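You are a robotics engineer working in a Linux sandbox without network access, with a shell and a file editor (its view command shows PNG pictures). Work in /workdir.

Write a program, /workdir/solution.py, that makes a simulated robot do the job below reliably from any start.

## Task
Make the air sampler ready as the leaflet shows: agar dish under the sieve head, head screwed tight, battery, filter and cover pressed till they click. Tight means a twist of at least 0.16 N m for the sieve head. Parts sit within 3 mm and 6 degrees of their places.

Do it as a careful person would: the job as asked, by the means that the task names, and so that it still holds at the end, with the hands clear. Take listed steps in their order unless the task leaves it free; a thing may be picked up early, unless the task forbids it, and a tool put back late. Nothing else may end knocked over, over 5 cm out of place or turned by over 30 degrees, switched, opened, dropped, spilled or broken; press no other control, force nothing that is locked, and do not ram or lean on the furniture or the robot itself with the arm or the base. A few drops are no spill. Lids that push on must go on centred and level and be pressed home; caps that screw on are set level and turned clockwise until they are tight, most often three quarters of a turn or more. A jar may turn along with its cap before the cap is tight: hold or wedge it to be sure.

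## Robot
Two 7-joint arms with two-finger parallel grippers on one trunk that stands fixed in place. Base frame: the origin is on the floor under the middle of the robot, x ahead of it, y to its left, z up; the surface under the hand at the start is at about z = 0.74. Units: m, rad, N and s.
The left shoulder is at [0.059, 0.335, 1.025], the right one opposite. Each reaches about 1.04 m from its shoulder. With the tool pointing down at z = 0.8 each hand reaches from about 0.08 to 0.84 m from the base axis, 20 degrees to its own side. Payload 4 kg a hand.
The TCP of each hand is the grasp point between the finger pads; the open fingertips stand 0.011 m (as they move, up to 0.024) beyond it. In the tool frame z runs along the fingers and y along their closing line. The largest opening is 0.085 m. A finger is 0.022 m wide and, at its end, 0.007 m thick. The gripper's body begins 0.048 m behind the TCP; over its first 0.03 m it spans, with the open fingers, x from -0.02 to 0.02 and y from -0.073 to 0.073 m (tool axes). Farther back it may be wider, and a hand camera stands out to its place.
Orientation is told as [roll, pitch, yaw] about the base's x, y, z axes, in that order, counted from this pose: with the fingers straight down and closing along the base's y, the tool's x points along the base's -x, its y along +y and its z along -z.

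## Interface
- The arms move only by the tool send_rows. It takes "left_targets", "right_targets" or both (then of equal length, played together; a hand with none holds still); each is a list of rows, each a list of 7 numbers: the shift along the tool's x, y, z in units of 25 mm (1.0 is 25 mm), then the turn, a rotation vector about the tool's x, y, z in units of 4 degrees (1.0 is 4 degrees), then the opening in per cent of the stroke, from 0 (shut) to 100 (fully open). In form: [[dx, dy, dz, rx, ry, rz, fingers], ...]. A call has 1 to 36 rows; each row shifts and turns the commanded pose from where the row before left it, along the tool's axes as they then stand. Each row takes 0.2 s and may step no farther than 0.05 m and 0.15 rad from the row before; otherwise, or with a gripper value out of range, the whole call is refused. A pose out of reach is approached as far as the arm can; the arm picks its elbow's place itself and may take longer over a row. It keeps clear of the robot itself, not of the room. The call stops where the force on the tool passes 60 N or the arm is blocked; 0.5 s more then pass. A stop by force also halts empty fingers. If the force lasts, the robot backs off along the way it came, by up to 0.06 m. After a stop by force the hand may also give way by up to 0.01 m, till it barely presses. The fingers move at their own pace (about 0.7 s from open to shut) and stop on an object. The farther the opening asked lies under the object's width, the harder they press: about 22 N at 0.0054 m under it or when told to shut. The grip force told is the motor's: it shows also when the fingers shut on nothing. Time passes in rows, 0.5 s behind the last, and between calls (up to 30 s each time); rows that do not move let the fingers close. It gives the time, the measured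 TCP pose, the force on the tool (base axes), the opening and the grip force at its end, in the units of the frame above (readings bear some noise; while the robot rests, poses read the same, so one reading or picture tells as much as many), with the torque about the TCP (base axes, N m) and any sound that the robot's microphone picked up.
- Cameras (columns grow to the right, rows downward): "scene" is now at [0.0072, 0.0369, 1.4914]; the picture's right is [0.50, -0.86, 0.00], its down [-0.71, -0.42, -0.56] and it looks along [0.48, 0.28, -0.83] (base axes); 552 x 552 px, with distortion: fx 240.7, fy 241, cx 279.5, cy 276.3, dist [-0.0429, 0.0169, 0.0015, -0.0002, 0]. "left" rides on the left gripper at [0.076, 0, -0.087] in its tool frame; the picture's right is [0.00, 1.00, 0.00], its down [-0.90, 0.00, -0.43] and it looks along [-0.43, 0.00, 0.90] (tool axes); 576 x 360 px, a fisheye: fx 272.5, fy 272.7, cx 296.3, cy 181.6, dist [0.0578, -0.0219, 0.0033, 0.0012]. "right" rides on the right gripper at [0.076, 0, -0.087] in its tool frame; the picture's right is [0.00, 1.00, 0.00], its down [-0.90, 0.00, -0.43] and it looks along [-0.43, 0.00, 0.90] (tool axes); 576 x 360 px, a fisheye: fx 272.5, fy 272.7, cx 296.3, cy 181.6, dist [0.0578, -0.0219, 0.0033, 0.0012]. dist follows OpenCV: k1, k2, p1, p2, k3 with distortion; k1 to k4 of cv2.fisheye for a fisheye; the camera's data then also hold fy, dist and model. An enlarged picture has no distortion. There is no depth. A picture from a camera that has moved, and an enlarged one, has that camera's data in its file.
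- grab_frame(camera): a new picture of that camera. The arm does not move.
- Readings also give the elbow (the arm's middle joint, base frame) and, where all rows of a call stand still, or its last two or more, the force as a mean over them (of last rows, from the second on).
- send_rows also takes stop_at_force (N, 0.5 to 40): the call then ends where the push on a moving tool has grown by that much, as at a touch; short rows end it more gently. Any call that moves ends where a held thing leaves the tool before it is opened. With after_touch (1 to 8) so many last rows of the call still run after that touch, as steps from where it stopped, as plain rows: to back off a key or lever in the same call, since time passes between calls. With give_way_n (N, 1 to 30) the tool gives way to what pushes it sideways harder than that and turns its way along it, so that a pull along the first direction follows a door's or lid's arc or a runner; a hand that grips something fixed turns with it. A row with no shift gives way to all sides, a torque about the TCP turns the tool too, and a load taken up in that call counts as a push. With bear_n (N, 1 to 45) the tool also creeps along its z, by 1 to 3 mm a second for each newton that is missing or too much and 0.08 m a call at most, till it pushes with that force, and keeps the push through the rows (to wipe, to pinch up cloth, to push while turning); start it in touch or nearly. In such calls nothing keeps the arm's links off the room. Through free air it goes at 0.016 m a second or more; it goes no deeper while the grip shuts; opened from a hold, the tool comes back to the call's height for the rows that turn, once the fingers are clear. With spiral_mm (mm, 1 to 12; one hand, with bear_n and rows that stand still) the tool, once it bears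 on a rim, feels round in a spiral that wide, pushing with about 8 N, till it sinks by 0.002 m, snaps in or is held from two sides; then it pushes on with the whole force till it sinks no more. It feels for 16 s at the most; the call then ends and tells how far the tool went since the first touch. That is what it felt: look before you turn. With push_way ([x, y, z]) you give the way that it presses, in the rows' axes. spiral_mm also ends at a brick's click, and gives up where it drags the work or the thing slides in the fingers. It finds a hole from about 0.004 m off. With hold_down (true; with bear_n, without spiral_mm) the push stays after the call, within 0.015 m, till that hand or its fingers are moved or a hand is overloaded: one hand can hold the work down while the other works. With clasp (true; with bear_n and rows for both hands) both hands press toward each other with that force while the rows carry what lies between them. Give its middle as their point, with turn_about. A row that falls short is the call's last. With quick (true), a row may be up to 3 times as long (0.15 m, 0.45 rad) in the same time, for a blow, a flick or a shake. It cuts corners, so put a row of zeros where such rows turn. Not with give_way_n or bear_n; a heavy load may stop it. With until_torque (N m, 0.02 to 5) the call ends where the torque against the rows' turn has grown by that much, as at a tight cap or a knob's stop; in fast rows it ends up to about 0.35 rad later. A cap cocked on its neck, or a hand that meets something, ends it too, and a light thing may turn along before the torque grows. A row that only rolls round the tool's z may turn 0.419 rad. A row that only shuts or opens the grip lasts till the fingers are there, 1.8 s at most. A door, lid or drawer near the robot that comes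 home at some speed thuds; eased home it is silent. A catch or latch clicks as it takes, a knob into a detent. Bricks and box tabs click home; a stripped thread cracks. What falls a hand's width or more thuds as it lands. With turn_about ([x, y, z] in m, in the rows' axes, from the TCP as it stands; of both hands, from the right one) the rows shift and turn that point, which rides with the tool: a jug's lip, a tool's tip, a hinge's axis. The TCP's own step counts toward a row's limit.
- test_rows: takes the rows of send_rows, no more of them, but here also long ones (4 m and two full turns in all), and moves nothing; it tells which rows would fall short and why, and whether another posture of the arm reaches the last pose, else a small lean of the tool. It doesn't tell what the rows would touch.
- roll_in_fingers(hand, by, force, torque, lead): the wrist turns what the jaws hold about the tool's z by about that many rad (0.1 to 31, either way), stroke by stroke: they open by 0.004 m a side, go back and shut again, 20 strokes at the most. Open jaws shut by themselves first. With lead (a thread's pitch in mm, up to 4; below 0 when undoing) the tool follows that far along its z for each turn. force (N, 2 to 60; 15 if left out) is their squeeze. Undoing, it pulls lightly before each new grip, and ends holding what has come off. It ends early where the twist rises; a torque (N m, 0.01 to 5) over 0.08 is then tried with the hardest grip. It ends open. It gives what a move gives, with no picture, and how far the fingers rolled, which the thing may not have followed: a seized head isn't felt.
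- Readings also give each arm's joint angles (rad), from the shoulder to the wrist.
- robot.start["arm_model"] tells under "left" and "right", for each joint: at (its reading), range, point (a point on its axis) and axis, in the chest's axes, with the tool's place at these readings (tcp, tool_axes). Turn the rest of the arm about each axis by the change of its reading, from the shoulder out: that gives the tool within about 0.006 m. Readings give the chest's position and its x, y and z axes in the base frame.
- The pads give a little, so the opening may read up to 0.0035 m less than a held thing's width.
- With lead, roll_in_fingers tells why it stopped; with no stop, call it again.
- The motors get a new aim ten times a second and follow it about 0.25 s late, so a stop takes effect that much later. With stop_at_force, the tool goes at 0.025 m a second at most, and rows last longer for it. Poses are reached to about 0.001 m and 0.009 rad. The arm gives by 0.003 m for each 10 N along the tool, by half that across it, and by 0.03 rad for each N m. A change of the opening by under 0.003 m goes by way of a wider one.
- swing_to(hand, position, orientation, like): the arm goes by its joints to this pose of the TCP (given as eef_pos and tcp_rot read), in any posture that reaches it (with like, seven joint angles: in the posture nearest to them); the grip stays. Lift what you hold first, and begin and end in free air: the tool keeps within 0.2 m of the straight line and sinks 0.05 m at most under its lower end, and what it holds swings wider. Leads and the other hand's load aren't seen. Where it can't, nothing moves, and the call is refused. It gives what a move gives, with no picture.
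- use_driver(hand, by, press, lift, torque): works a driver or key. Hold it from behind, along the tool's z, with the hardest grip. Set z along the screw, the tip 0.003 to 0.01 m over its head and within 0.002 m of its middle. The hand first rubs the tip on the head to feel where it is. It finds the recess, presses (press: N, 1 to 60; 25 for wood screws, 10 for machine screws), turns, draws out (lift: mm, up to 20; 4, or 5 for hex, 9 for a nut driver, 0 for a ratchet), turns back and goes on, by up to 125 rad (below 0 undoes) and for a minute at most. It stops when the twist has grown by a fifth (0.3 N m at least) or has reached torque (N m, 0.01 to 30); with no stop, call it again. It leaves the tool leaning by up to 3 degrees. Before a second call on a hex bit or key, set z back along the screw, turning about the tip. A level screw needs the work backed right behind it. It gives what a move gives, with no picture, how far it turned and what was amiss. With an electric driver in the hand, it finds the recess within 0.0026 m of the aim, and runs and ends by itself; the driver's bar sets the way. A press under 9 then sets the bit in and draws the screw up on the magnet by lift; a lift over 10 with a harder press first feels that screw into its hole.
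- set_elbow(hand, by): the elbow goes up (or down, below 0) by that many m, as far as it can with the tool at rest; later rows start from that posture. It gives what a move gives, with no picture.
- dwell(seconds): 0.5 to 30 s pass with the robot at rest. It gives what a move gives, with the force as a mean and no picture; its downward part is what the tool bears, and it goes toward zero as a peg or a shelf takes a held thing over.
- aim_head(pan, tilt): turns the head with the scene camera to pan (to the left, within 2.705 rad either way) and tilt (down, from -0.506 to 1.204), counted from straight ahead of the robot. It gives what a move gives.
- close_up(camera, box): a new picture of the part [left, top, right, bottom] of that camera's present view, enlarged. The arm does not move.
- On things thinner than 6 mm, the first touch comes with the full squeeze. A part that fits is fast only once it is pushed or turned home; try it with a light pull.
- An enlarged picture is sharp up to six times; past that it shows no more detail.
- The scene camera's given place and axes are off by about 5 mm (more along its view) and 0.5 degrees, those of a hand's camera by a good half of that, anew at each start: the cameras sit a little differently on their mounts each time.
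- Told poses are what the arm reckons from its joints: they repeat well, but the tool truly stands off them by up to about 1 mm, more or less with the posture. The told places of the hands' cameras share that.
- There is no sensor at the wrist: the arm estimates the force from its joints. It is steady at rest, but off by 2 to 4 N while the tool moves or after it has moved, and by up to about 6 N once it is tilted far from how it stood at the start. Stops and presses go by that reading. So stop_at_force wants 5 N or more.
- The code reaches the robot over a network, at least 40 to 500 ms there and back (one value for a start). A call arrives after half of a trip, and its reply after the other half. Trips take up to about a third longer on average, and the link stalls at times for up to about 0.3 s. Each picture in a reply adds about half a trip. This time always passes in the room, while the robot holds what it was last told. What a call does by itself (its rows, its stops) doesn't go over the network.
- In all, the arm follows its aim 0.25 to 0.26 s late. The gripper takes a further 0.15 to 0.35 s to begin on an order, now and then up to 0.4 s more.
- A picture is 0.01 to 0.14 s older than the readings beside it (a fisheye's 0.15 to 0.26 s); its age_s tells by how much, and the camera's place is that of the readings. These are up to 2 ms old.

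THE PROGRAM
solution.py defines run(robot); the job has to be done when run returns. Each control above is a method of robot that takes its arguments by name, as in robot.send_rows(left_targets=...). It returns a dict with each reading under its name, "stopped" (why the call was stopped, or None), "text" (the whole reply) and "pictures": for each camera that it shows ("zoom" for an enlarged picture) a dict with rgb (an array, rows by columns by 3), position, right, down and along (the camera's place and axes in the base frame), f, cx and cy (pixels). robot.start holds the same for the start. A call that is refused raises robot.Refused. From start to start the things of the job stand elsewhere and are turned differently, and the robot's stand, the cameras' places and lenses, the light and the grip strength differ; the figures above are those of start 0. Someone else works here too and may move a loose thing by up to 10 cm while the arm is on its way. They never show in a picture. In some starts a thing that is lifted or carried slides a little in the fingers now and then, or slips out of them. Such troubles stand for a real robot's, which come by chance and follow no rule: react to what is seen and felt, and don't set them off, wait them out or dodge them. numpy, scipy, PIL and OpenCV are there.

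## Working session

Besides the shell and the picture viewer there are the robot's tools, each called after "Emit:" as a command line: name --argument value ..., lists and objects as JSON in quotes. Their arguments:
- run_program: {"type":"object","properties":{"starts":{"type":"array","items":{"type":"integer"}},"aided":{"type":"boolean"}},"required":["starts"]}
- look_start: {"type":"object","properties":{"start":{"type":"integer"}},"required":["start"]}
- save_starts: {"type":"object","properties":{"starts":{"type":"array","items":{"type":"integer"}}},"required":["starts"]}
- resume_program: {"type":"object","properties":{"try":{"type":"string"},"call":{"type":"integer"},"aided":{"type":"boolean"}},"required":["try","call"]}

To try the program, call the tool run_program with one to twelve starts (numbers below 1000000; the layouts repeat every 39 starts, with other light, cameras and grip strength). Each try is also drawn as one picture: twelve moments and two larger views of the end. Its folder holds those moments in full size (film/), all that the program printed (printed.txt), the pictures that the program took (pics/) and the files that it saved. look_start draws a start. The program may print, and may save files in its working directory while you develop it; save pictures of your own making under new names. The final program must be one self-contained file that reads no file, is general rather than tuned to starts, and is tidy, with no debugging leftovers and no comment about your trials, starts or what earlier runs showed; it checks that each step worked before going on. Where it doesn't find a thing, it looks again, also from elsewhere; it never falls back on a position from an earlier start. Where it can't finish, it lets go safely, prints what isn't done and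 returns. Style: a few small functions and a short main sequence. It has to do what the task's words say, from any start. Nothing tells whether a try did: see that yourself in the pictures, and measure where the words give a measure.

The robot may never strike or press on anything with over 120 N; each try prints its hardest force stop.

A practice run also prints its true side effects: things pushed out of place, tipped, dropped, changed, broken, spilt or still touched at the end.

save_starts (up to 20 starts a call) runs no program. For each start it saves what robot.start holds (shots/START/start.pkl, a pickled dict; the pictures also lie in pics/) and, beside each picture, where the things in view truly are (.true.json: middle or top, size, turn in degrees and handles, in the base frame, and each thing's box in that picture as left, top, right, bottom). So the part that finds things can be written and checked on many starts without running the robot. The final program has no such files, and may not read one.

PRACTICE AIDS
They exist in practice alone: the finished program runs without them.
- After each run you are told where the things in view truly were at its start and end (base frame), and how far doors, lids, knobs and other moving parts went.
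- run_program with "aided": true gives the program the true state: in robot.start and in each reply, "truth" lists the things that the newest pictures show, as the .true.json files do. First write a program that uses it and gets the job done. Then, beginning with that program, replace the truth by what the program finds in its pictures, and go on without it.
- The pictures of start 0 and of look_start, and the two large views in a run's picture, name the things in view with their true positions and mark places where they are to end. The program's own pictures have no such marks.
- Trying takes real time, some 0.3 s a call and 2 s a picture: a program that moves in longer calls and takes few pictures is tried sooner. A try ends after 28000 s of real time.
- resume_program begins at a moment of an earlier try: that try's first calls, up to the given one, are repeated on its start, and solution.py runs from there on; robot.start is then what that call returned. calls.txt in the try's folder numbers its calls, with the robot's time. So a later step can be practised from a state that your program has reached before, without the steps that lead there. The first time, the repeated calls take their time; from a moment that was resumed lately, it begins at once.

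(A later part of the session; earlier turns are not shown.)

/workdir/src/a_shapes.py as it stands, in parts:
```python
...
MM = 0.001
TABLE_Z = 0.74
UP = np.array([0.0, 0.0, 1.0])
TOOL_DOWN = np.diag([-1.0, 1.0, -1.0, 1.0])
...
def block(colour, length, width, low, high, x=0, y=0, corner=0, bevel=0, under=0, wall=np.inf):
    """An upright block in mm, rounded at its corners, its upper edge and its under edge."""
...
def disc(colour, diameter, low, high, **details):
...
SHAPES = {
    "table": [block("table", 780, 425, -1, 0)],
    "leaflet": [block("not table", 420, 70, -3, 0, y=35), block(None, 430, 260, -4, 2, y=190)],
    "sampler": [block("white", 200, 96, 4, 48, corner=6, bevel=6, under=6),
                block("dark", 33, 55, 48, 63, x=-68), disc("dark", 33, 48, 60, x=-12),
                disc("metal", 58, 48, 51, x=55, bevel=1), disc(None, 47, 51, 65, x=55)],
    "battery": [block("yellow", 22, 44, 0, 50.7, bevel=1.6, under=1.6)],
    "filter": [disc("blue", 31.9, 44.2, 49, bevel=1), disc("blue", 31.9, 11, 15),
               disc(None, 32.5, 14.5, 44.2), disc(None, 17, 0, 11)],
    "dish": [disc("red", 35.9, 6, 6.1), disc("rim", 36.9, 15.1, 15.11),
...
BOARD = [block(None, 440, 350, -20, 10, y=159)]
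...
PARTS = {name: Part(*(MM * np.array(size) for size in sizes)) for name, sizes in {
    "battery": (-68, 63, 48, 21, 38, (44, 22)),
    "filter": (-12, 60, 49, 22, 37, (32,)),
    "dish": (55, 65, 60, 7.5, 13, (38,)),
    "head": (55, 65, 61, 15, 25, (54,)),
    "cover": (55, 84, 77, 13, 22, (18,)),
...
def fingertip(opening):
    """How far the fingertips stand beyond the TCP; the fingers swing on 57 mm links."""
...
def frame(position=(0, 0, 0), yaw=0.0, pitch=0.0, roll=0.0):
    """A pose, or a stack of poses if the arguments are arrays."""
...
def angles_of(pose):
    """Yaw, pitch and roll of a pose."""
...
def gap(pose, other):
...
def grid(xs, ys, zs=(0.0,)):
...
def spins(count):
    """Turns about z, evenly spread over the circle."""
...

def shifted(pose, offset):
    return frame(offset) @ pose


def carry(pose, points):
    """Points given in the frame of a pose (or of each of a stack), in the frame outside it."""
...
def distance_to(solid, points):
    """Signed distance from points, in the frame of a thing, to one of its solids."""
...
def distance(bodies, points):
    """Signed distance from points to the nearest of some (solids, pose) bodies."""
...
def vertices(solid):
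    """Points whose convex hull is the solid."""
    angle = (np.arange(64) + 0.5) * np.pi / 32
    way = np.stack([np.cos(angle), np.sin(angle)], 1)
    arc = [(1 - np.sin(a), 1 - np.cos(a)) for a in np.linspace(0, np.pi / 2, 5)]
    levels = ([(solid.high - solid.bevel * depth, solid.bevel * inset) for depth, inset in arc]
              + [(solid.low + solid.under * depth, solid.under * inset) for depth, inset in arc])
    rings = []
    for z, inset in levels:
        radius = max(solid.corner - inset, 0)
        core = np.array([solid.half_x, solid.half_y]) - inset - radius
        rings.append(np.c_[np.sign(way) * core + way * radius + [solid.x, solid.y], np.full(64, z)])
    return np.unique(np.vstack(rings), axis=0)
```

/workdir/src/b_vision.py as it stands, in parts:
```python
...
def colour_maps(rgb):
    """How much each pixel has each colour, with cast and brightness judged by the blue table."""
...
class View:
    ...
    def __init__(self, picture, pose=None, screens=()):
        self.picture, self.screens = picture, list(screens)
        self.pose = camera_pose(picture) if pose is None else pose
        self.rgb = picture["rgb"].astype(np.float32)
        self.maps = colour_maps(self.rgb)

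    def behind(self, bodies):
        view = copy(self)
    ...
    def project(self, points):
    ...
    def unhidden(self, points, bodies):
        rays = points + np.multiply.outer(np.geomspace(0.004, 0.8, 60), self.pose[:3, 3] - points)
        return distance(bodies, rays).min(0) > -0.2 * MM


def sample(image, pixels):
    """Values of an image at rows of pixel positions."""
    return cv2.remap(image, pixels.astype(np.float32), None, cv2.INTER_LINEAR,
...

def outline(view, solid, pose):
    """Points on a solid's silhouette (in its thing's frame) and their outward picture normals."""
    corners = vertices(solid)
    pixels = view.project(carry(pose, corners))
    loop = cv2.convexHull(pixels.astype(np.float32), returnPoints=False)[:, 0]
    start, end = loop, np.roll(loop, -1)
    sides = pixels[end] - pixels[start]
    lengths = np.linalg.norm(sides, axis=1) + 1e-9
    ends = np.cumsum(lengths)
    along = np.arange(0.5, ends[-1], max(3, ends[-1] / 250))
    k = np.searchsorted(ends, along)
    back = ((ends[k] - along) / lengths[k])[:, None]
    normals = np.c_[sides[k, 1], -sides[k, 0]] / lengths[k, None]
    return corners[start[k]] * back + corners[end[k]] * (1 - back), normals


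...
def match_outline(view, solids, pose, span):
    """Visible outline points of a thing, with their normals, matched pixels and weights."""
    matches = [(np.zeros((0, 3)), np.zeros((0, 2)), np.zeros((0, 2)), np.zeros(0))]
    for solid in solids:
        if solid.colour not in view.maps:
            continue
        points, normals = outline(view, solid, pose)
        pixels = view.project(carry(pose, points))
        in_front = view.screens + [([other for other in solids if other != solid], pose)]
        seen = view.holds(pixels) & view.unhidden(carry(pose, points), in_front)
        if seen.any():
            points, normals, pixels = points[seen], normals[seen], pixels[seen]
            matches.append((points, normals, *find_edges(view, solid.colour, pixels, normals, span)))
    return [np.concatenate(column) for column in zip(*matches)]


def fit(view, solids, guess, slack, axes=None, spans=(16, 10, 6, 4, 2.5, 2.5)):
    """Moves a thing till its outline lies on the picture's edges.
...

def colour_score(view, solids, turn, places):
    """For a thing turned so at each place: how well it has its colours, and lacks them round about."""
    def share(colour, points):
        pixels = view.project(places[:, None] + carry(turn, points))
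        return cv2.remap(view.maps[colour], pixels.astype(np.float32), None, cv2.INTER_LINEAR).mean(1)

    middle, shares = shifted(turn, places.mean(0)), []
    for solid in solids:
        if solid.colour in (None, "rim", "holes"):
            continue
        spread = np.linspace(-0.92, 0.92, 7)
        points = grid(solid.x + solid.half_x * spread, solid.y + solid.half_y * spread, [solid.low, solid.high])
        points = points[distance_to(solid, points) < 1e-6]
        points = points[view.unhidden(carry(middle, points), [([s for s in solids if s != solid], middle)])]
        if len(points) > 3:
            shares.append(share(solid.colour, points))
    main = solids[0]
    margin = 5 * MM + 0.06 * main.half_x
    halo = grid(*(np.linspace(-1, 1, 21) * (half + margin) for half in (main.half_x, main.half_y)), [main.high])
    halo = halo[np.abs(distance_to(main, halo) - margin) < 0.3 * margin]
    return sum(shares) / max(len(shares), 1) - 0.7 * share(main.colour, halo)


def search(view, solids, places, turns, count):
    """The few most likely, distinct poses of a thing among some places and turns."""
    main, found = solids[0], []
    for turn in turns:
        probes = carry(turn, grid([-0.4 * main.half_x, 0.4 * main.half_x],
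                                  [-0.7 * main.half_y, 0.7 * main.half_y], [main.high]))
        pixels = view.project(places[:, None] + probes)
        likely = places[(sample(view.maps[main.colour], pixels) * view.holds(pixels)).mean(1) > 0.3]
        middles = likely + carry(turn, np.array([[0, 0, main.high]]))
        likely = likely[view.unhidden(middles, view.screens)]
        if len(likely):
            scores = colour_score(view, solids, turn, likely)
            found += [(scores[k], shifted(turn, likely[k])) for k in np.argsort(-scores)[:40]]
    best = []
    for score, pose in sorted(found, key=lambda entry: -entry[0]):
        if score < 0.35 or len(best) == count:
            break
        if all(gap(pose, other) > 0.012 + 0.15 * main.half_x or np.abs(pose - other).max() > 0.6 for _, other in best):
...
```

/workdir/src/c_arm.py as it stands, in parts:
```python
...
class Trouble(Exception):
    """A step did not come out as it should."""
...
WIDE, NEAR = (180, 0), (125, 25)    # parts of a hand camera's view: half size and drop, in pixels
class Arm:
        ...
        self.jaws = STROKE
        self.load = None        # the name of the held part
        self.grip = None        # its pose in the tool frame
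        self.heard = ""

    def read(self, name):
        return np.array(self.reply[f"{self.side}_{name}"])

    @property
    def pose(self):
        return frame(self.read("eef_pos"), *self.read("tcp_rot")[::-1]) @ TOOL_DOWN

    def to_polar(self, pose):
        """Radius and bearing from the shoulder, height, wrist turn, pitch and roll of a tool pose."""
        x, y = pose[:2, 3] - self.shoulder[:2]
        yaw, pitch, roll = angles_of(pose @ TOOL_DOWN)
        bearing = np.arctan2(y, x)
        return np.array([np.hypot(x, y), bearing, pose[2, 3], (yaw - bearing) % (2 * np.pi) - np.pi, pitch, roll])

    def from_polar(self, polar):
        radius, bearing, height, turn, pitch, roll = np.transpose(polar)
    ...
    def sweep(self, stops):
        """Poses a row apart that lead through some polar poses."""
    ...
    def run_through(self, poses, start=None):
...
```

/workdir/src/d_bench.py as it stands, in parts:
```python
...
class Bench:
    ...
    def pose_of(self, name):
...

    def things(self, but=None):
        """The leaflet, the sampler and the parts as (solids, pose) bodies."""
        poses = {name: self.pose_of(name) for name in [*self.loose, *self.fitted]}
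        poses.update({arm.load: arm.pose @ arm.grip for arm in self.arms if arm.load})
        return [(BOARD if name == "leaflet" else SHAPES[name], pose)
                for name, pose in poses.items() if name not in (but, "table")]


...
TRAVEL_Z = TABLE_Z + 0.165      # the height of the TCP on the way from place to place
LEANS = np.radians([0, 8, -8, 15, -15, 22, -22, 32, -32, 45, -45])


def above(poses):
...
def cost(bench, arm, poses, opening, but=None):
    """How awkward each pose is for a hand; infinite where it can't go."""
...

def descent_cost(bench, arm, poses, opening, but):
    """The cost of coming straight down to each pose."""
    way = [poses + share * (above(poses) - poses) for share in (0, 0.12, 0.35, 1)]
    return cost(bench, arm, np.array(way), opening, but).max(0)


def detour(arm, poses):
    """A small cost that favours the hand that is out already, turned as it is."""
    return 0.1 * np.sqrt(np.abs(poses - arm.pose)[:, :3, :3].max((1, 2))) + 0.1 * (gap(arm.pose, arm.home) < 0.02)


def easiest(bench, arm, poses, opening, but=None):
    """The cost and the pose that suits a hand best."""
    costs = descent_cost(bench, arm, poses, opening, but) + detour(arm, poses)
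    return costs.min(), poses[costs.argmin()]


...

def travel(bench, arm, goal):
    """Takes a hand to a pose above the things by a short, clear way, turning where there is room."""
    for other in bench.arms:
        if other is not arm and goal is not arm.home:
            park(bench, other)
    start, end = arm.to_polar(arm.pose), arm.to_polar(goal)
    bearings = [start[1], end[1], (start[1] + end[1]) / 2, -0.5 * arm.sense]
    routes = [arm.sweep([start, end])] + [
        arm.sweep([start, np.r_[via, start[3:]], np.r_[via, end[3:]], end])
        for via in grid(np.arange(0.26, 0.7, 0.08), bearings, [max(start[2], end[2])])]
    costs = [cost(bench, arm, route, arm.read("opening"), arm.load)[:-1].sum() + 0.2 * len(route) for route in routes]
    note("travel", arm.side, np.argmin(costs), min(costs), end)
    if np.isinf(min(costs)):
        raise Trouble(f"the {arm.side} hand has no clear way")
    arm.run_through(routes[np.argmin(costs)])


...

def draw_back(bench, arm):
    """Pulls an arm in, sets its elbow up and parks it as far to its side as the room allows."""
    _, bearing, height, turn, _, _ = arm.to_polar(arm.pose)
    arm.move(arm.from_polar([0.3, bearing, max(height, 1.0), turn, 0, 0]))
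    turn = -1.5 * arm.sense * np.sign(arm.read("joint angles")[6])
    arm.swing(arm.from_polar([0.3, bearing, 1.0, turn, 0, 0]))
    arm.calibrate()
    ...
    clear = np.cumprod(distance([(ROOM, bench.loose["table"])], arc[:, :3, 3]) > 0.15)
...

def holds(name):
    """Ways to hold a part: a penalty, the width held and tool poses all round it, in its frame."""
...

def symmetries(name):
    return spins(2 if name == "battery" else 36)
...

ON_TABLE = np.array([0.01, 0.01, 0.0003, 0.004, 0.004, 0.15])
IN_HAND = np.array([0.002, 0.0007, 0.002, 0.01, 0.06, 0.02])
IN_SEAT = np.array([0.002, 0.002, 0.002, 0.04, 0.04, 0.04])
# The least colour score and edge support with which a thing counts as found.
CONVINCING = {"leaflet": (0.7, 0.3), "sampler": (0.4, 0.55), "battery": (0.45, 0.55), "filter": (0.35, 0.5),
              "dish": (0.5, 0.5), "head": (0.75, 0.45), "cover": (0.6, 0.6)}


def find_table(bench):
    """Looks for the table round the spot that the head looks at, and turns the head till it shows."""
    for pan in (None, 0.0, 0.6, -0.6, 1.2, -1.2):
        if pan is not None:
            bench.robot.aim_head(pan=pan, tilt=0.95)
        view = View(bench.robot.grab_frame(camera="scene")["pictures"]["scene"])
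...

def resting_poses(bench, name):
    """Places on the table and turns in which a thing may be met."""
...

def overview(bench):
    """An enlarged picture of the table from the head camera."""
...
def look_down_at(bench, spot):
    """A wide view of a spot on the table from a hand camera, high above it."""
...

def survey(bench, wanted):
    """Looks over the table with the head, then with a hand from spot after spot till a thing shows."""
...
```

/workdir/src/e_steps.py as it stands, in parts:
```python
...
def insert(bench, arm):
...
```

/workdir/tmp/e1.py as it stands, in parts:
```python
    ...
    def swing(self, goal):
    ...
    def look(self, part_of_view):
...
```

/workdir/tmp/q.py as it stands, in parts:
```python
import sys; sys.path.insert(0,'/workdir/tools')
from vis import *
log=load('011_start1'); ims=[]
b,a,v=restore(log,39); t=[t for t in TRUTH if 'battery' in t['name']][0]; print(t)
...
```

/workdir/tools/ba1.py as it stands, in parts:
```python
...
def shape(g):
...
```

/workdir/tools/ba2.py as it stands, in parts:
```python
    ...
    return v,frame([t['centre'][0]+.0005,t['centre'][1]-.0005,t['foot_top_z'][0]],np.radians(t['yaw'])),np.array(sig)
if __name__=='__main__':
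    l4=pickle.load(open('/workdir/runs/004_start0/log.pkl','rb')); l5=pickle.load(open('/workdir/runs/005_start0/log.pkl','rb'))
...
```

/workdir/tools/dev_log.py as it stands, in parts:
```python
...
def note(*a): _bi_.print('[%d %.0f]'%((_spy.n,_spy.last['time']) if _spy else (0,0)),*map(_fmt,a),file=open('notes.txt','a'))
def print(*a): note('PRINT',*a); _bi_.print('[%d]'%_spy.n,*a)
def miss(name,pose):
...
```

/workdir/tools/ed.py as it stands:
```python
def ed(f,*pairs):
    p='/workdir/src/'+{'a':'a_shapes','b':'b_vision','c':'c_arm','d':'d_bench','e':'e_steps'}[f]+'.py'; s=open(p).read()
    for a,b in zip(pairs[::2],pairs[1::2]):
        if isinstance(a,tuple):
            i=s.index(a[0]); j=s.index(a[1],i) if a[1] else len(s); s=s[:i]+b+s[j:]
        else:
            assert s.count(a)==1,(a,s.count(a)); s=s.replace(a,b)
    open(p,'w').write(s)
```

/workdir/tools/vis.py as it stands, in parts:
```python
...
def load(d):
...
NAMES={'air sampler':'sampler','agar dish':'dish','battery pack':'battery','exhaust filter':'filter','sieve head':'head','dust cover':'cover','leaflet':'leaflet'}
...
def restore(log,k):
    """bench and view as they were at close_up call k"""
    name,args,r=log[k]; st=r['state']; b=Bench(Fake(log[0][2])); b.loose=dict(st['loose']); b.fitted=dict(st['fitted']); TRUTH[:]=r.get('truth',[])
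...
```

View /workdir/tmp/a.png

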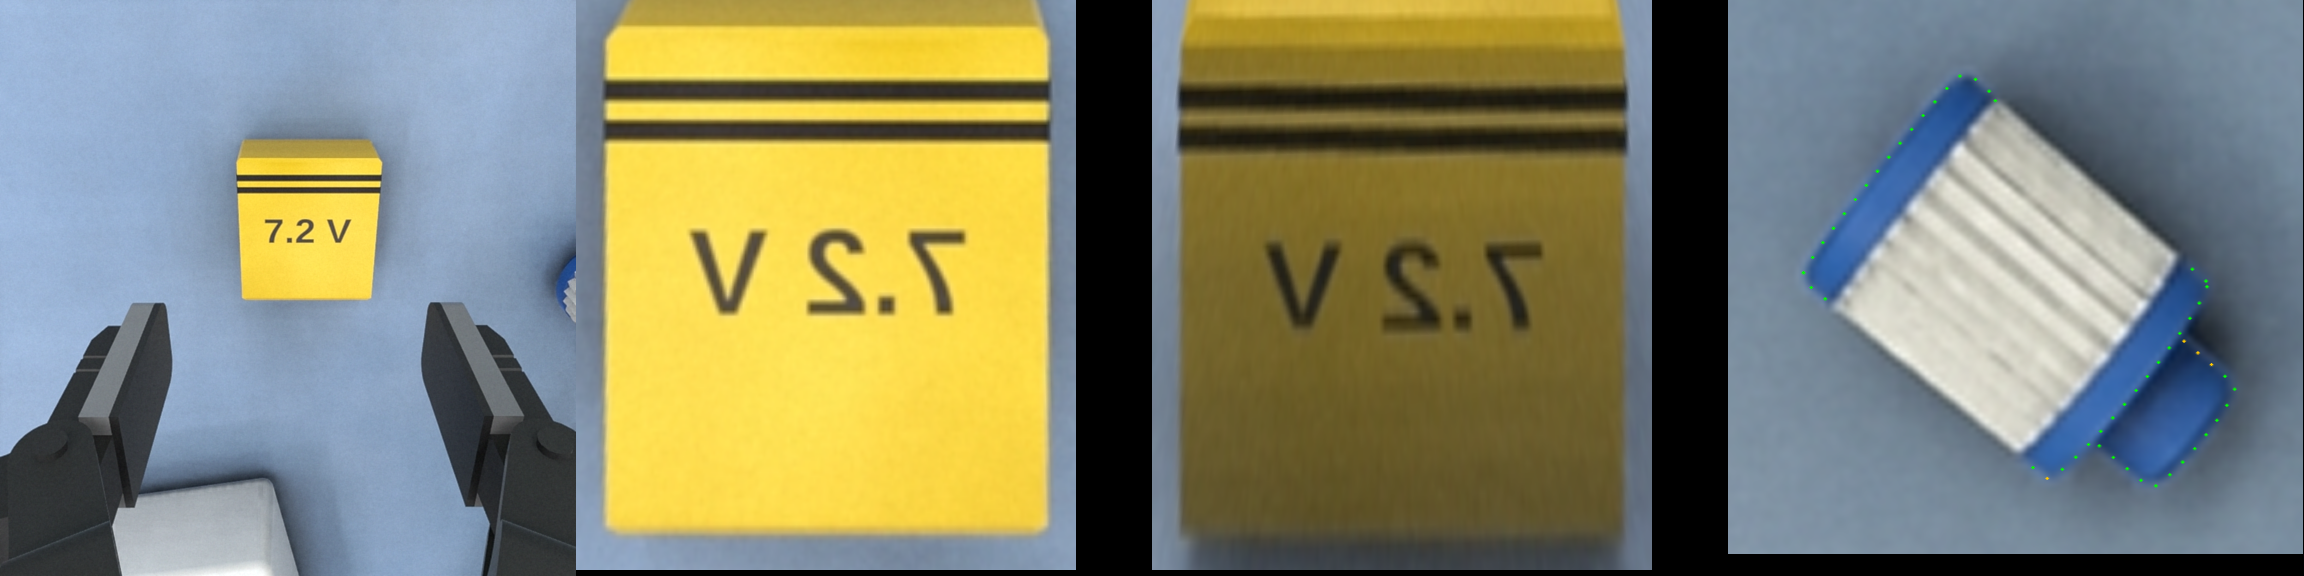

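```bash
cd /workdir && cp -r src tmp/src_012 && grep -h "  load" runs/012_*/notes.txt runs/011_*/notes.txt | sed 's/.*load \([0-9.]*\).*MISS/\1/' | awk '{print}' | sort -n | head -12; echo; grep -h "  load" runs/012_*/notes.txt runs/011_*/notes.txt | python3 -c "
import sys,re
for l in sys.stdin:
    v=[float(x) for x in re.findall(r'-?\d+\.\d',l.split('slid')[1])]
    if max(map(abs,v[:3]))>1.5 or abs(v[4])>2.5: print(l[:170].strip())
"
cat > tmp/e2.py <<'EOF'
import sys; sys.path.insert(0,'tools')
from ed import ed
ed('a','''    "battery": [block("yellow", 22, 44, 0, 50.7, bevel=1.6, under=1.6)],
''','''    "battery": [block("yellow", 22, 44, 0, 40, under=1.6), block("black", 22.4, 44.4, 40, 46),
                block("yellow", 22, 44, 46, 50.7, bevel=1.6)],
''','disc(None, 32.5, 14.5, 44.2), disc(None, 17, 0, 11)]','disc("white", 31.9, 15, 44.2), disc("blue", 17, 0, 11)]',
'''def shifted(pose, offset):''','''def turn_between(poses, other):
    """Roughly the angle between poses."""
    return np.abs(poses - other)[..., :3, :3].max((-2, -1))


def combined(poses, others):
    """Each of some poses followed by each of some others."""
    return (poses[:, None] @ others).reshape(-1, 4, 4)


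def shifted(pose, offset):''',
('    return np.unique(np.vstack(rings), axis=0)',None),'''    return np.unique(np.vstack(rings), axis=0)


def hull(solids):
    return np.vstack([vertices(solid) for solid in solids])


def grounded(name, pose):
    """The pose, raised or lowered till the thing's lowest point is at height 0."""
    return shifted(pose, -carry(pose, hull(SHAPES[name]))[:, 2].min() * UP)
''')
ed('b','''def outline(view, solid, pose):
    """Points on a solid's silhouette (in its thing's frame) and their outward picture normals."""
    corners = vertices(solid)
''','''def outline(view, corners, pose):
    """Points on the silhouette round some corners of a thing, and their outward picture normals."""
''','points, normals = outline(view, solid, pose)','points, normals = outline(view, vertices(solid), pose)',
('def colour_score',None),'''def colour_score(view, solids, turn, places):
    """For a thing turned so at each place: how well it has its colours, and lacks them round about."""
    def share(colour, points):
        pixels = view.project(places[:, None] + points)
        return cv2.remap(view.maps[colour], pixels.astype(np.float32), None, cv2.INTER_LINEAR).mean(1)

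    middle, spread = shifted(turn, places.mean(0)), np.linspace(-0.92, 0.92, 7)
    coloured, shares, weights = [s for s in solids if s.colour not in (None, "rim", "holes")], 0, 1e-6
    for solid in coloured:
        points = grid(solid.x + solid.half_x * spread, solid.y + solid.half_y * spread,
                      np.linspace(solid.low, solid.high, 7)[1::2])
        points = points[distance_to(solid, points) < 1e-6]
        seen = view.unhidden(carry(middle, points), [([s for s in solids if s != solid], middle)])
        if seen.any():
            shares += seen.mean() * share(solid.colour, carry(turn, points[seen]))
            weights += seen.mean()
    points, normals = outline(view, hull(coloured), middle)
    halo = carry(turn, points) + (5 * MM + 0.06 * solids[0].half_x) * normals @ view.pose[:3, :2].T
    return shares / weights - 0.7 * share(solids[0].colour, halo[::len(halo) // 40 + 1])


def search(view, solids, places, turns, count):
    """The few most likely, distinct poses of a thing among some places and turns."""
    main, found = solids[0], []
    probes = grid([-0.4 * main.half_x, 0.4 * main.half_x], [-0.7 * main.half_y, 0.7 * main.half_y],
                  [(main.low + main.high) / 2])
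    places = places[view.holds(view.project(places))]
    places = places[view.unhidden(places + 0.015 * UP, view.screens)]
    for turn in turns if len(places) else ():
        pixels = view.project(places[:, None] + carry(turn, probes))
        likely = places[(sample(view.maps[main.colour], pixels) * view.holds(pixels)).mean(1) > 0.3]
        if len(likely):
            scores = colour_score(view, solids, turn, likely)
            found += [(scores[k], shifted(turn, likely[k])) for k in np.argsort(-scores)[:max(40 // len(turns), 4)]]
    best = []
    for score, pose in sorted(found, key=lambda entry: -entry[0]):
        if score < 0.35 or len(best) == count:
            break
        if all(gap(pose, other) > 0.012 + 0.15 * main.half_x or turn_between(pose, other) > 0.6 for _, other in best):
            best.append((score, pose))
    return best
''')
ed('c','''    def to_polar(self, pose):''','''    @property
    def parked(self):
        return gap(self.pose, self.home) < 0.02

    def to_polar(self, pose):''')
ed('d',('    def things(self','# -----'),'''    def shape(self, name):
        """The solids of a thing; the sampler's include the parts that are fitted to it."""
        fitted = self.fitted if name == "sampler" else {}
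        return SHAPES[name] + [solid._replace(x=seat[0, 3], low=solid.low + seat[2, 3], high=solid.high + seat[2, 3])
                               for part, seat in fitted.items() for solid in SHAPES[part]]

    def things(self, but=None):
        """The leaflet, the sampler and the parts as (solids, pose) bodies."""
        poses = {name: self.pose_of(name) for name in [*self.loose, *(self.fitted if but != "sampler" else ())]}
        poses.update({arm.load: arm.pose @ arm.grip for arm in self.arms if arm.load})
        return [(BOARD if name == "leaflet" else SHAPES[name], pose)
                for name, pose in poses.items() if name not in (but, "table")]


''',
('def descent_cost','def easiest'),'''def descent_cost(bench, arm, poses, opening, but):
    """The cost of coming straight down to each pose, best with the fingers level with each other."""
    way = [poses + share * (above(poses) - poses) for share in (0, 0.12, 0.35, 1)]
    return cost(bench, arm, np.array(way), opening, but).max(0) + 100 * poses[:, 2, 1] ** 2


def detour(arm, poses):
    """A small cost that favours the hand that is out already, turned as it is."""
    return 0.1 * np.sqrt(turn_between(poses, arm.pose)) + 0.1 * arm.parked


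''',
('def travel','def draw_back'),'''def sweep_to(bench, arm, goal):
    """Takes a hand to a pose above the things by a short, clear way, turning where there is room."""
    start, end = arm.to_polar(arm.pose), arm.to_polar(goal)
    bearings = [start[1], end[1], (start[1] + end[1]) / 2, -0.5 * arm.sense]
    routes = [arm.sweep([start, end])] + [
        arm.sweep([start, np.r_[via, start[3:]], np.r_[via, end[3:]], end])
        for via in grid(np.arange(0.26, 0.7, 0.08), bearings, [max(start[2], end[2])])]
    opening = max(arm.jaws, arm.read("opening"))
    costs = [cost(bench, arm, route, opening, arm.load)[:-1].sum() + 0.2 * len(route) for route in routes]
    note("travel", arm.side, np.argmin(costs), min(costs), end)
    if np.isinf(min(costs)):
        raise Trouble(f"the {arm.side} hand has no clear way")
    arm.run_through(routes[np.argmin(costs)])


def park(bench, arm):
    if not arm.parked:
        sweep_to(bench, arm, arm.home)


def travel(bench, arm, goal):
    """Parks the other arm and brings this one out, with its elbow up, to a pose above the things."""
    for other in bench.arms:
        if other is not arm:
            park(bench, other)
    if arm.parked:
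        _, bearing, _, turn, _, _ = arm.to_polar(goal)
        facing = arm.from_polar([0.27, bearing, 1.0, np.clip(turn, -2, 2), 0, 0])
        sweep_to(bench, arm, facing)
        arm.swing(facing)
    sweep_to(bench, arm, goal)


''',
'''def symmetries(name):''','''def slanting_holds(name):
    """Holds across a part's body that leave room to turn it from lying to standing."""
    body = max(SHAPES[name], key=lambda solid: solid.half_x * solid.half_y * (solid.high - solid.low))
    halves = [body.half_x, body.half_y]
    for lean, quarters in product(SLANTS, range(len(set(halves)))):
        way, width = -np.array([np.sin(lean), 0, np.cos(lean)]), 2 * halves[1 - quarters]
        room = [halves[quarters], 0, (body.high - body.low) / 2] - 0.011 * np.abs(way[::-1]) - 0.003
        tips = (body.low + body.high) / 2 * UP + np.sign(way) * np.minimum(room, 0.008 * np.abs(way))
        tool = frame(yaw=quarters * np.pi / 2) @ frame(tips, pitch=lean) @ TOOL_DOWN
        yield 8 * abs(lean), width, symmetries(name) @ tool @ frame(-fingertip(width) * UP)


def symmetries(name):''',
'''32, -32, 45, -45])
''','''32, -32, 45, -45])
SLANTS = np.radians([45, -45, 54, -54, 75, -75, 100, -100, 120, -120, 135, -135, 144, -144])
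''',
('ON_TABLE = ','def find_table'),'''ON_TABLE = np.array([0.01, 0.01, 0.0003, 0.004, 0.004, 0.15])
PROPPED = np.array([0.01, 0.01, 0.01, 0.2, 0.2, 0.2])
IN_HAND = np.array([0.002, 0.0007, 0.002, 0.01, 0.06, 0.02])
IN_SEAT = np.array([0.002, 0.002, 0.002, 0.04, 0.04, 0.04])
# The least colour score and edge support with which a thing counts as found.
CONVINCING = {"leaflet": (0.7, 0.3), "sampler": (0.4, 0.55), "battery": (0.45, 0.55), "filter": (0.35, 0.5),
              "dish": (0.5, 0.5), "head": (0.75, 0.45), "cover": (0.6, 0.6)}
# The tilts, in degrees, at which a part can rest on the table.
RESTS = {"battery": (0, 90, 180), "filter": (0, 90, 180), "dish": (0, 90, 180), "head": (0, 90, 180),
         "cover": (0, 141, 180)}


''',
('def resting_poses','def overview'),'''def tilted(name, tilt, count):
    """The different ways in which a part can lean by so many degrees, with its middle at the origin."""
    middle = hull(SHAPES[name])[:, 2].max() / 2
    rolls = spins(4)[:2 if name == "battery" and tilt % 180 else 1]
    headings = spins(count)[:count if tilt % 180 else count // 2 if name == "battery" else 1]
    return combined(headings, frame(pitch=np.radians(tilt)) @ frame(-middle * UP) @ rolls)


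def resting_poses(bench, name):
    """Places on the table and turns in which a thing may be met."""
    table = bench.loose["table"]
    if name == "leaflet":
        return (carry(table, grid(np.arange(-0.22, 0.22, 0.008), np.arange(-0.04, 0.16, 0.008))),
                frame(yaw=angles_of(table)[0] + np.linspace(-0.3, 0.3, 13), roll=np.radians(68)))
    if name == "sampler":
        return carry(table, grid(np.arange(-0.37, 0.37, 0.008), np.arange(-0.19, 0.19, 0.008))), spins(48)
    return (carry(table, grid(np.arange(-0.4, 0.4, 0.004), np.arange(-0.22, 0.22, 0.004))),
            [grounded(name, turn) for tilt in RESTS[name] for turn in tilted(name, tilt, 24)])


def propped_poses(bench, name):
    """Places and turns of a part that has fallen on or against another thing."""
    places = carry(bench.loose["table"], grid(np.arange(-0.4, 0.4, 0.007), np.arange(-0.22, 0.22, 0.007),
                                              np.arange(0.02, 0.12, 0.015)))
    room = distance(bench.things(name), places)
    return places[(room > 0.005) & (room < 0.032)], np.vstack([tilted(name, tilt, 12) for tilt in range(0, 181, 20)])


def best_sighting(view, name, solids, places, turns, slack):
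    """The edge support and pose of the most convincing match among some places and turns."""
    sightings = [(score, *fit(view, solids, guess, slack)) for score, guess in search(view, solids, places, turns, 8)]
    least_score, least_support = CONVINCING[name]
    score, pose, support = max(((score, pose, support) for score, pose, support in sightings
                                if score > least_score and support > least_support),
                               key=lambda seen: seen[0] + seen[2], default=(0, None, 0))
    if sightings: note("  search", name, score, support, pose, miss(name, pose), np.array([seen[::2] for seen in sightings]).ravel())
    return support, pose


def locate(bench, view, name, anywhere=True):
    """Measures a loose thing where it was last seen or, if it fits better, elsewhere on the table."""
    view, solids = view.behind(bench.things(name)), bench.shape(name)
    support, pose = 0, None
    if name in bench.loose:
        pose, support = fit(view, solids, bench.loose[name], ON_TABLE)
        if support: note("  local", name, support, pose, miss(name, pose))
        support = support + 0.1 if support > 0.5 else 0
    if anywhere and support < 0.9:
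        support, pose = max((support, pose), best_sighting(view, name, solids, *resting_poses(bench, name), ON_TABLE),
                            key=lambda seen: seen[0])
    if support:
        bench.loose[name] = pose
    return support > 0


def confirm(bench, view, name):
    """Measures a thing once more, just before the hand gets to it. Gives the correction."""
    before = bench.loose[name]
    if not locate(bench, view, name) or max(gap(before, bench.loose[name]) / 0.006,
                                            turn_between(before, bench.loose[name]) / 0.2) > 1:
        raise Trouble(f"the {name} is no longer where it was")
    return bench.loose[name] @ inv(before)


def notice(bench, view, wanted=None):
    """Brings the places of the loose things in a view up to date. Gives whether the wanted one shows."""
    in_use, close = [*bench.fitted, *(arm.load for arm in bench.arms)], view.pose[2, 3] < TABLE_Z + 0.5
    seen = []
    for name in ("leaflet", "sampler", *PARTS):
        sought = name == wanted or name not in bench.loose
        if name not in in_use and (sought or close) and locate(bench, view, name, sought):
            seen.append(name)
    return wanted in seen


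''',
('def survey',None),'''def views(bench):
    """Views of the table, the quickest first: from a hand that is out, the head, then spot by spot."""
    for arm in bench.arms:
        if not arm.parked:
            yield arm.look(WIDE)
            park(bench, arm)
    yield overview(bench)
    for spot in carry(bench.loose["table"], grid([0, -0.25, 0.25], [-0.08])):
        yield look_down_at(bench, spot)


def survey(bench, wanted):
    if not any(notice(bench, view, wanted) for view in views(bench)):
        raise Trouble(f"the {wanted} is nowhere to be seen")
''')
EOF
python3 tmp/e2.py
```

```text
0.5372 [ 0.4 -0.4  0.7] tilt 2 slid <0.8 0.0 -1.1 | -0.0 -3.1 -0.0>
0.6974 [-0.3 -0.2  1.1] tilt 0 slid <0.2 -0.1 -0.2 | -0.0 0.5 -0.0>
0.6975 [-0.1  0.1  0.4] tilt 0 slid <-0.1 -0.0 -0.0 | 0.0 0.1 0.0>
0.7097 [ 0.8 -0.9  0.4] tilt 1 slid <0.0 -0.0 -0.0 | -0.0 0.0 -0.1>
0.7201 [-0.5 -0.2  0.8] tilt 0 slid <-0.1 -0.0 -0.4 | -0.0 0.4 -0.1>
0.7342 [-0.2 -0.3 -0. ] tilt 0 slid <-0.0 -0.1 -0.0 | 0.0 0.4 -0.0>
0.7359 [ 0.3 -1.5 -0. ] tilt 0 slid <-0.4 0.0 -0.4 | -0.0 0.2 -0.0>
0.7457 [-0.6  0.6 -0.8] tilt 0 slid <0.0 0.0 -0.0 | 0.0 0.1 0.0>
0.7576 [0.8 0.7 0.1] tilt 0 slid <-0.2 0.2 -0.2 | 0.0 0.2 0.0>
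0.7584 [-0.1 -0.  -1. ] tilt 1 slid <-0.0 0.1 0.0 | -0.0 -0.3 0.2>
0.7636 [0.9 0.4 0.6] tilt 0 slid <-0.5 -0.1 -0.3 | -0.0 0.4 -0.1>
0.7752 [0.6 0.8 0.1] tilt 0 slid <0.3 0.1 -0.4 | -0.0 0.2 -0.0>

[25 62]   load 0.9756 <407.4 213.6 856.6 | 87.5 0.6 -0.1> MISS [ 0.4 -0.2 -0. ] tilt 0 slid <-0.1 0.0 5.8 | 0.0 0.3 -0.0>
[103 206]   load 0.5372 <405.7 227.1 870.7 | -32.8 3.1 0.2> MISS [ 0.4 -0.4  0.7] tilt 2 slid <0.8 0.0 -1.1 | -0.0 -3.1 -0.0>
[27 73]   load 0.9831 <702.1 -31.3 856.8 | 12.9 -0.4 -0.1> MISS [-0.1  0.7 -0.9] tilt 0 slid <-0.6 0.1 4.4 | -0.0 0.5 0.1>
```

```bash
cd /workdir && nproc && cat > tmp/e3.py <<'EOF'
import sys; sys.path.insert(0,'tools')
from ed import ed
ed('d',('def best_sighting','def confirm'),'''def best_sighting(view, name, solids, places, turns, slack):
    """The most convincing pose of a thing among some places and turns, and its edge support."""
    sightings = [(score, *fit(view, solids, guess, slack)) for score, guess in search(view, solids, places, turns, 8)]
    least_score, least_support = CONVINCING[name]
    score, pose, support = max(((score, pose, support) for score, pose, support in sightings
                                if score > least_score and support > least_support),
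                               key=lambda seen: seen[0] + seen[2], default=(0, None, 0))
    if sightings: note("  search", name, score, support, pose, miss(name, pose), np.array([seen[::2] for seen in sightings]).ravel())
    return pose, support


def locate(bench, view, name, thorough=True):
    """Measures a loose thing where it was last seen or, if it fits clearly better, elsewhere."""
    view, solids = view.behind(bench.things(name)), bench.shape(name)
    pose, support, searches = None, 0, [(resting_poses, ON_TABLE)]
    if name in bench.loose:
        pose, support = fit(view, solids, bench.loose[name], ON_TABLE)
        if support: note("  local", name, support, pose, miss(name, pose))
        support *= support > 0.5
        if name == "leaflet" or not (thorough or view.shows(pose[:3, 3] + 0.02 * UP)):
            searches = []
    if thorough and name in PARTS and view.is_close:
        searches.append((propped_poses, PROPPED))
    for candidates, slack in searches:
        if support < 0.8:
            other, other_support = best_sighting(view, name, solids, *candidates(bench, name), slack)
            if other_support > support + 0.1:
                pose, support = other, other_support
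    if support:
        bench.loose[name] = pose
    return support > 0


''',('def notice','def overview'),'''def notice(bench, view, wanted=None):
    """Brings the places of the loose things in a view up to date. Gives whether the wanted one shows."""
    in_use = [*bench.fitted, *(arm.load for arm in bench.arms)]
    names = [name for name in ("leaflet", "sampler", *PARTS)
             if name not in in_use and (view.is_close or name == wanted or name not in bench.loose)]
    return wanted in [name for name in names if locate(bench, view, name, name == wanted)]


''')
ed('b','''        self.maps = colour_maps(self.rgb)
''','''        self.maps = colour_maps(self.rgb)
        self.is_close = self.pose[2, 3] < TABLE_Z + 0.5
''','''        return distance(bodies, rays).min(0) > -0.2 * MM
''','''        return distance(bodies, rays).min(0) > -0.2 * MM

    def shows(self, points):
        return self.holds(self.project(points)) & self.unhidden(points, self.screens)
''','''    places = places[view.holds(view.project(places))]
    places = places[view.unhidden(places + 0.015 * UP, view.screens)]
''','''    middles = places + carry(np.array(turns), probes).mean((0, 1))
    to_colour = cv2.distanceTransform((view.maps[main.colour] < 0.3).astype(np.uint8), cv2.DIST_L2, 3)
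    pixels = view.project(middles)
    near = view.holds(pixels)
    near[near] = (to_colour[tuple(pixels[near].astype(int).T[::-1])] / view.picture["f"]
                  * np.linalg.norm(middles[near] - view.pose[:3, 3], axis=1) < 0.05)
    places = places[near][view.shows(middles[near])]
''')
EOF
python3 tmp/e3.py && cat > tools/t_find.py <<'EOF'
import sys,time; sys.path.insert(0,'/workdir/tools')
import os; os.environ['OMP_NUM_THREADS']='1'; os.environ['OPENBLAS_NUM_THREADS']='1'
import vis; from vis import *
from multiprocessing import Pool
cv2.setNumThreads(1)
vis.note=lambda *a:None
names=sys.argv[1].split(',')
def job(d):
    log=load(d); out=[]
    for k,(n,a,r) in enumerate(log[:(42 if d=='011_start1' else 200)]):
        if n!='close_up' or 'state' not in r or 'leaflet' not in r['state']['loose'] and a['camera']!='scene': continue
        b,arm,v=restore(log,k)
        if 'leaflet' not in b.loose: locate(b,v,'leaflet'); locate(b,v,'sampler')
        T={NAMES.get(t['name']):t for t in r.get('truth',[])}
        for name in names:
            if name in b.fitted or name in [x.load for x in b.arms]: continue
            w=v.behind(b.things(name)); t0=time.process_time(); so=b.shape(name)
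            S=[(sc,*fit(w,so,g,ON_TABLE)) for sc,g in search(w,so,*resting_poses(b,name),8)]
            t=T.get(name); h={'sampler':.0325}.get(name,max(s.high for s in SHAPES[name])/2)
            vis_=bool(t and w.shows(np.array(t['centre'])+np.array([[0,0,.0],[.015,0,0],[-.015,0,0],[0,.015,0],[0,-.015,0]])).all())
            def ok(p):
                if not t: return False
                good=np.linalg.norm(p[:3,3]+h*p[:3,2]-t['centre'])<(.005 if v.is_close else .025) and abs(np.degrees(np.arccos(p[2,2].clip(-1,1)))-t['tilt'])<15
                if name=='sampler': good&=abs((np.degrees(angles_of(p)[0])-t['yaw']+180)%360-180)<10
                return bool(good)
            out.append(dict(run=d,k=k,name=name,kind='scene' if not v.is_close else 'wide' if a['box'][2]-a['box'][0]>300 else 'near',vis=vis_,S=[(sc,su,ok(p)) for sc,p,su in S],t=time.process_time()-t0))
    return out
if __name__=='__main__':
    runs=sys.argv[2:] or ['011_start0','011_start1']+[f'012_start{s}' for s in (2,3,5,7,8,9,10,11)]
    R=sum(Pool(os.cpu_count()).map(job,runs,1),[]); pickle.dump(R,open('/workdir/tmp/find.pkl','wb'))
    for name in names:
        ls,lu=CONVINCING[name]
        for kind in ('scene','wide','near'):
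            Q=[r for r in R if r['name']==name and r['kind']==kind]; missed=[];false=[];tr=[]
            for r in Q:
                c=[s for s in r['S'] if s[0]>ls and s[1]>lu]; best=max(c,key=lambda s:s[0]+s[1],default=None); good=max([s for s in r['S'] if s[2]],key=lambda s:s[0]+s[1],default=None)
                tag='%s:%d'%(r['run'].replace('start',''),r['k'])
                if good and r['vis']: tr.append(good[:2])
                if best and not best[2]: false.append(tag+'(%.2f %.2f'%best[:2]+(' vs %.2f %.2f)'%good[:2] if good else ' vis)' if r['vis'] else ')'))
                elif r['vis'] and not best: missed.append(tag+('(%.2f %.2f)'%good[:2] if good else ''))
            if Q: print(name,kind,len(Q),'vis',sum(r['vis'] for r in Q),'t %.2f'%np.mean([r['t'] for r in Q]),'true score/support 0,10,50%',np.percentile(tr,[0,10,50],axis=0).T.ravel() if tr else '')
            if missed: print('    missed',*missed)
            if false: print('    FALSE',*false)
EOF
cd tools; time python3 t_find.py battery,filter,dish,head,cover,sampler
```

```text
2
battery scene 12 vis 12 t 0.60 true score/support 0,10,50% [0.75 0.82 0.87 0.8  0.8  0.97]
battery wide 24 vis 24 t 0.82 true score/support 0,10,50% [0.76 0.79 0.87 0.82 0.9  0.99]
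    FALSE 012_2:15(0.95 0.78 vs 0.86 0.82) 012_2:17(0.95 0.98 vs 0.87 1.00)
battery near 12 vis 12 t 1.22 true score/support 0,10,50% [0.81 0.85 0.9  0.96 0.99 1.  ]
filter scene 14 vis 14 t 0.30 true score/support 0,10,50% [0.56 0.7  0.73 0.83 0.84 0.9 ]
filter wide 51 vis 42 t 0.40 true score/support 0,10,50% [0.58 0.73 0.82 0.64 0.79 0.83]
    missed 012_10:15
    FALSE 012_9:35(0.86 0.67 vs 0.79 0.69)
filter near 49 vis 15 t 0.24 true score/support 0,10,50% [0.51 0.71 0.84 0.77 0.79 0.85]
    FALSE 011_0:28(0.37 0.55 vis)
dish scene 14 vis 14 t 0.20 true score/support 0,10,50% [0.85 0.86 0.93 0.68 0.72 0.92]
    FALSE 011_1:13(1.00 1.00 vs 0.85 0.79) 011_1:31(1.00 1.00 vs 0.85 0.77) 012_2:13(1.00 0.95 vs 0.94 1.00) 012_2:48(1.00 1.00 vs 0.94 1.00) 012_7:13(1.00 1.00 vs 0.93 0.92) 012_7:36(1.00 1.00 vs 0.96 0.92) 012_8:13(1.00 0.85 vs 0.89 0.84) 012_9:13(1.00 0.86 vs 0.87 0.68) 012_10:13(1.00 0.95 vs 0.92 0.70)
dish wide 67 vis 31 t 0.17 true score/support 0,10,50% [0.71 0.88 0.94 0.38 0.69 0.97]
    missed 012_2:62 012_2:67(0.71 0.38) 012_11:36
    FALSE 012_2:35(0.98 0.56 vis) 012_3:15(0.58 0.95 vs 0.89 0.44) 012_11:16(1.00 0.96 vs 0.84 0.84)
dish near 81 vis 13 t 0.08 true score/support 0,10,50% [0.75 0.86 0.91 0.86 0.89 1.  ]
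    FALSE 012_9:25(0.55 0.79 vs 0.53 0.69)
head scene 15 vis 15 t 1.09 true score/support 0,10,50% [0.84 0.9  0.97 0.56 0.58 0.6 ]
    FALSE 011_0:13(0.91 0.69 vs 0.97 0.60) 011_1:13(1.00 1.00 vs 0.99 0.60) 011_1:31(1.00 1.00 vs 0.99 0.60) 012_2:48(0.86 0.67 vs 0.92 0.59) 012_2:65(0.98 0.67 vs 0.92 0.59) 012_3:13(0.85 0.83 vs 0.99 0.60) 012_5:13(0.78 1.00 vs 0.93 0.59) 012_5:83(0.84 1.00 vs 0.84 0.57) 012_7:13(0.89 0.85 vs 0.97 0.60) 012_8:13(0.89 1.00 vs 0.89 0.60) 012_9:13(0.96 1.00 vs 0.96 0.56) 012_10:13(1.00 0.83 vs 0.98 0.61)
head wide 85 vis 46 t 0.78 true score/support 0,10,50% [0.74 0.87 0.98 0.4  0.44 0.81]
    missed 011_1:35 011_1:37 012_8:19 012_11:16
    FALSE 011_0:35(0.79 0.64) 011_0:52(0.98 0.77 vis) 011_0:59(0.96 0.61) 011_1:33(0.89 0.60 vis) 012_2:15(0.82 0.60 vs 0.95 0.40) 012_2:35(0.86 0.50) 012_2:50(0.88 0.57 vs 0.94 0.41) 012_2:52(1.00 0.62 vis) 012_2:62(0.98 0.71) 012_2:67(0.88 0.57 vs 0.94 0.42) 012_2:69(1.00 0.59 vis) 012_2:71(0.94 0.95 vs 0.98 0.81) 012_3:15(0.90 0.64) 012_3:59(0.90 0.57) 012_5:59(0.91 1.00 vs 0.99 0.84) 012_7:16(0.94 0.50) 012_7:21(0.84 0.75) 012_7:57(0.81 0.78) 012_8:16(0.77 0.71 vis) 012_8:26(0.77 0.60) 012_8:40(0.95 0.81) 012_8:47(0.77 0.67 vis) 012_9:15(0.81 0.88) 012_9:17(0.83 0.58) 012_9:24(0.86 0.76 vs 0.94 0.67) 012_9:35(0.88 1.00) 012_9:42(0.91 0.93 vs 0.88 0.41) 012_9:53(0.79 0.71) 012_9:60(0.79 0.76) 012_10:24(0.90 0.63) 012_10:45(0.78 0.77) 012_10:62(0.98 0.50) 012_10:69(0.91 0.50 vs 0.74 0.46) 012_11:18(0.91 0.76 vis) 012_11:25(0.89 0.50 vis) 012_11:36(0.89 0.79) 012_11:43(0.79 0.81)
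head near 114 vis 19 t 0.49 true score/support 0,10,50% [0.81 0.82 0.98 0.77 0.78 0.79]
    missed 012_10:19
    FALSE 011_0:25(0.97 0.50) 011_0:28(0.83 0.84) 011_0:33(0.82 0.61) 011_0:43(0.83 0.56 vis) 011_0:50(0.99 0.71 vis) 011_0:60(0.96 0.49) 011_0:67(0.77 0.75) 012_2:25(0.86 0.61) 012_2:28(0.79 0.50) 012_2:33(0.95 0.50) 012_3:25(0.88 0.85) 012_3:28(0.78 0.52) 012_3:50(0.80 0.57) 012_3:60(0.79 1.00) 012_3:67(0.81 0.47) 012_5:28(0.81 0.91) 012_5:37(0.98 0.96) 012_5:46(0.87 0.73) 012_5:54(0.95 0.63) 012_5:60(0.95 1.00) 012_7:47(0.76 0.57) 012_7:55(0.78 0.70) 012_7:65(0.85 0.84) 012_7:73(0.82 0.53) 012_7:83(0.90 0.65) 012_8:27(0.76 0.71) 012_8:35(0.80 0.85) 012_8:42(0.84 0.53) 012_8:48(0.82 0.64) 012_8:51(0.79 0.65) 012_8:55(0.79 0.68) 012_9:46(0.77 0.61) 012_9:51(0.77 0.61) 012_9:61(0.85 0.79) 012_9:68(0.88 0.79) 012_10:28(0.84 0.74) 012_10:33(0.91 1.00 vis) 012_10:53(0.85 0.70) 012_10:56(0.78 0.61) 012_10:60(0.79 1.00) 012_10:64(0.91 0.80) 012_11:26(0.81 0.88 vis) 012_11:29(0.81 0.95) 012_11:34(0.86 0.62 vis) 012_11:44(0.77 0.52) 012_11:47(0.83 0.71) 012_11:51(0.79 0.71) 012_11:61(0.79 0.70) 012_11:64(0.78 0.55)
cover scene 16 vis 16 t 0.24 true score/support 0,10,50% [0.91 0.92 0.94 0.76 0.88 1.  ]
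    FALSE 012_11:14(0.92 1.00 vs 0.96 0.80) 012_11:165(0.92 1.00 vs 0.96 0.76)
cover wide 112 vis 52 t 0.19 true score/support 0,10,50% [0.46 0.8  0.95 0.53 0.74 0.93]
    missed 011_1:35(0.46 0.53) 012_2:35 012_2:50(0.60 0.68) 012_2:52 012_2:62 012_2:69 012_9:60(0.54 0.67) 012_10:15 012_10:96 012_10:147
cover near 160 vis 10 t 0.05 true score/support 0,10,50% [0.95 0.96 0.98 0.71 0.72 0.92]
sampler scene 16 vis 16 t 1.85 true score/support 0,10,50% [0.68 0.77 0.84 0.6  0.78 0.99]
sampler wide 117 vis 60 t 1.92 true score/support 0,10,50% [0.4  0.54 0.74 0.59 0.73 0.91]
    missed 012_7:57 012_9:60 012_11:72(0.40 0.63) 012_11:168
    FALSE 012_10:52(0.44 0.72)
sampler near 175 vis 74 t 1.86 true score/support 0,10,50% [0.36 0.4  0.58 0.26 0.72 0.83]
    missed 012_3:84 012_5:60 012_5:63 012_5:71 012_5:87 012_7:86 012_7:102 012_7:105 012_7:109(0.51 0.26) 012_7:116(0.42 0.35) 012_8:65 012_8:68 012_8:84 012_8:87 012_8:152(0.36 0.84) 012_8:155 012_8:159(0.36 0.85) 012_9:28(0.52 0.48) 012_9:61 012_10:98(0.40 0.71) 012_10:149(0.40 0.73) 012_10:186 012_10:189 012_11:91(0.37 0.75) 012_11:101(0.36 0.75)
    FALSE 012_3:33(0.67 0.60) 012_3:43(0.43 0.62 vs 0.36 0.93) 012_10:53(0.44 0.67)
real	8m10.952s
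user	14m30.088s
sys	0m4.472s
```

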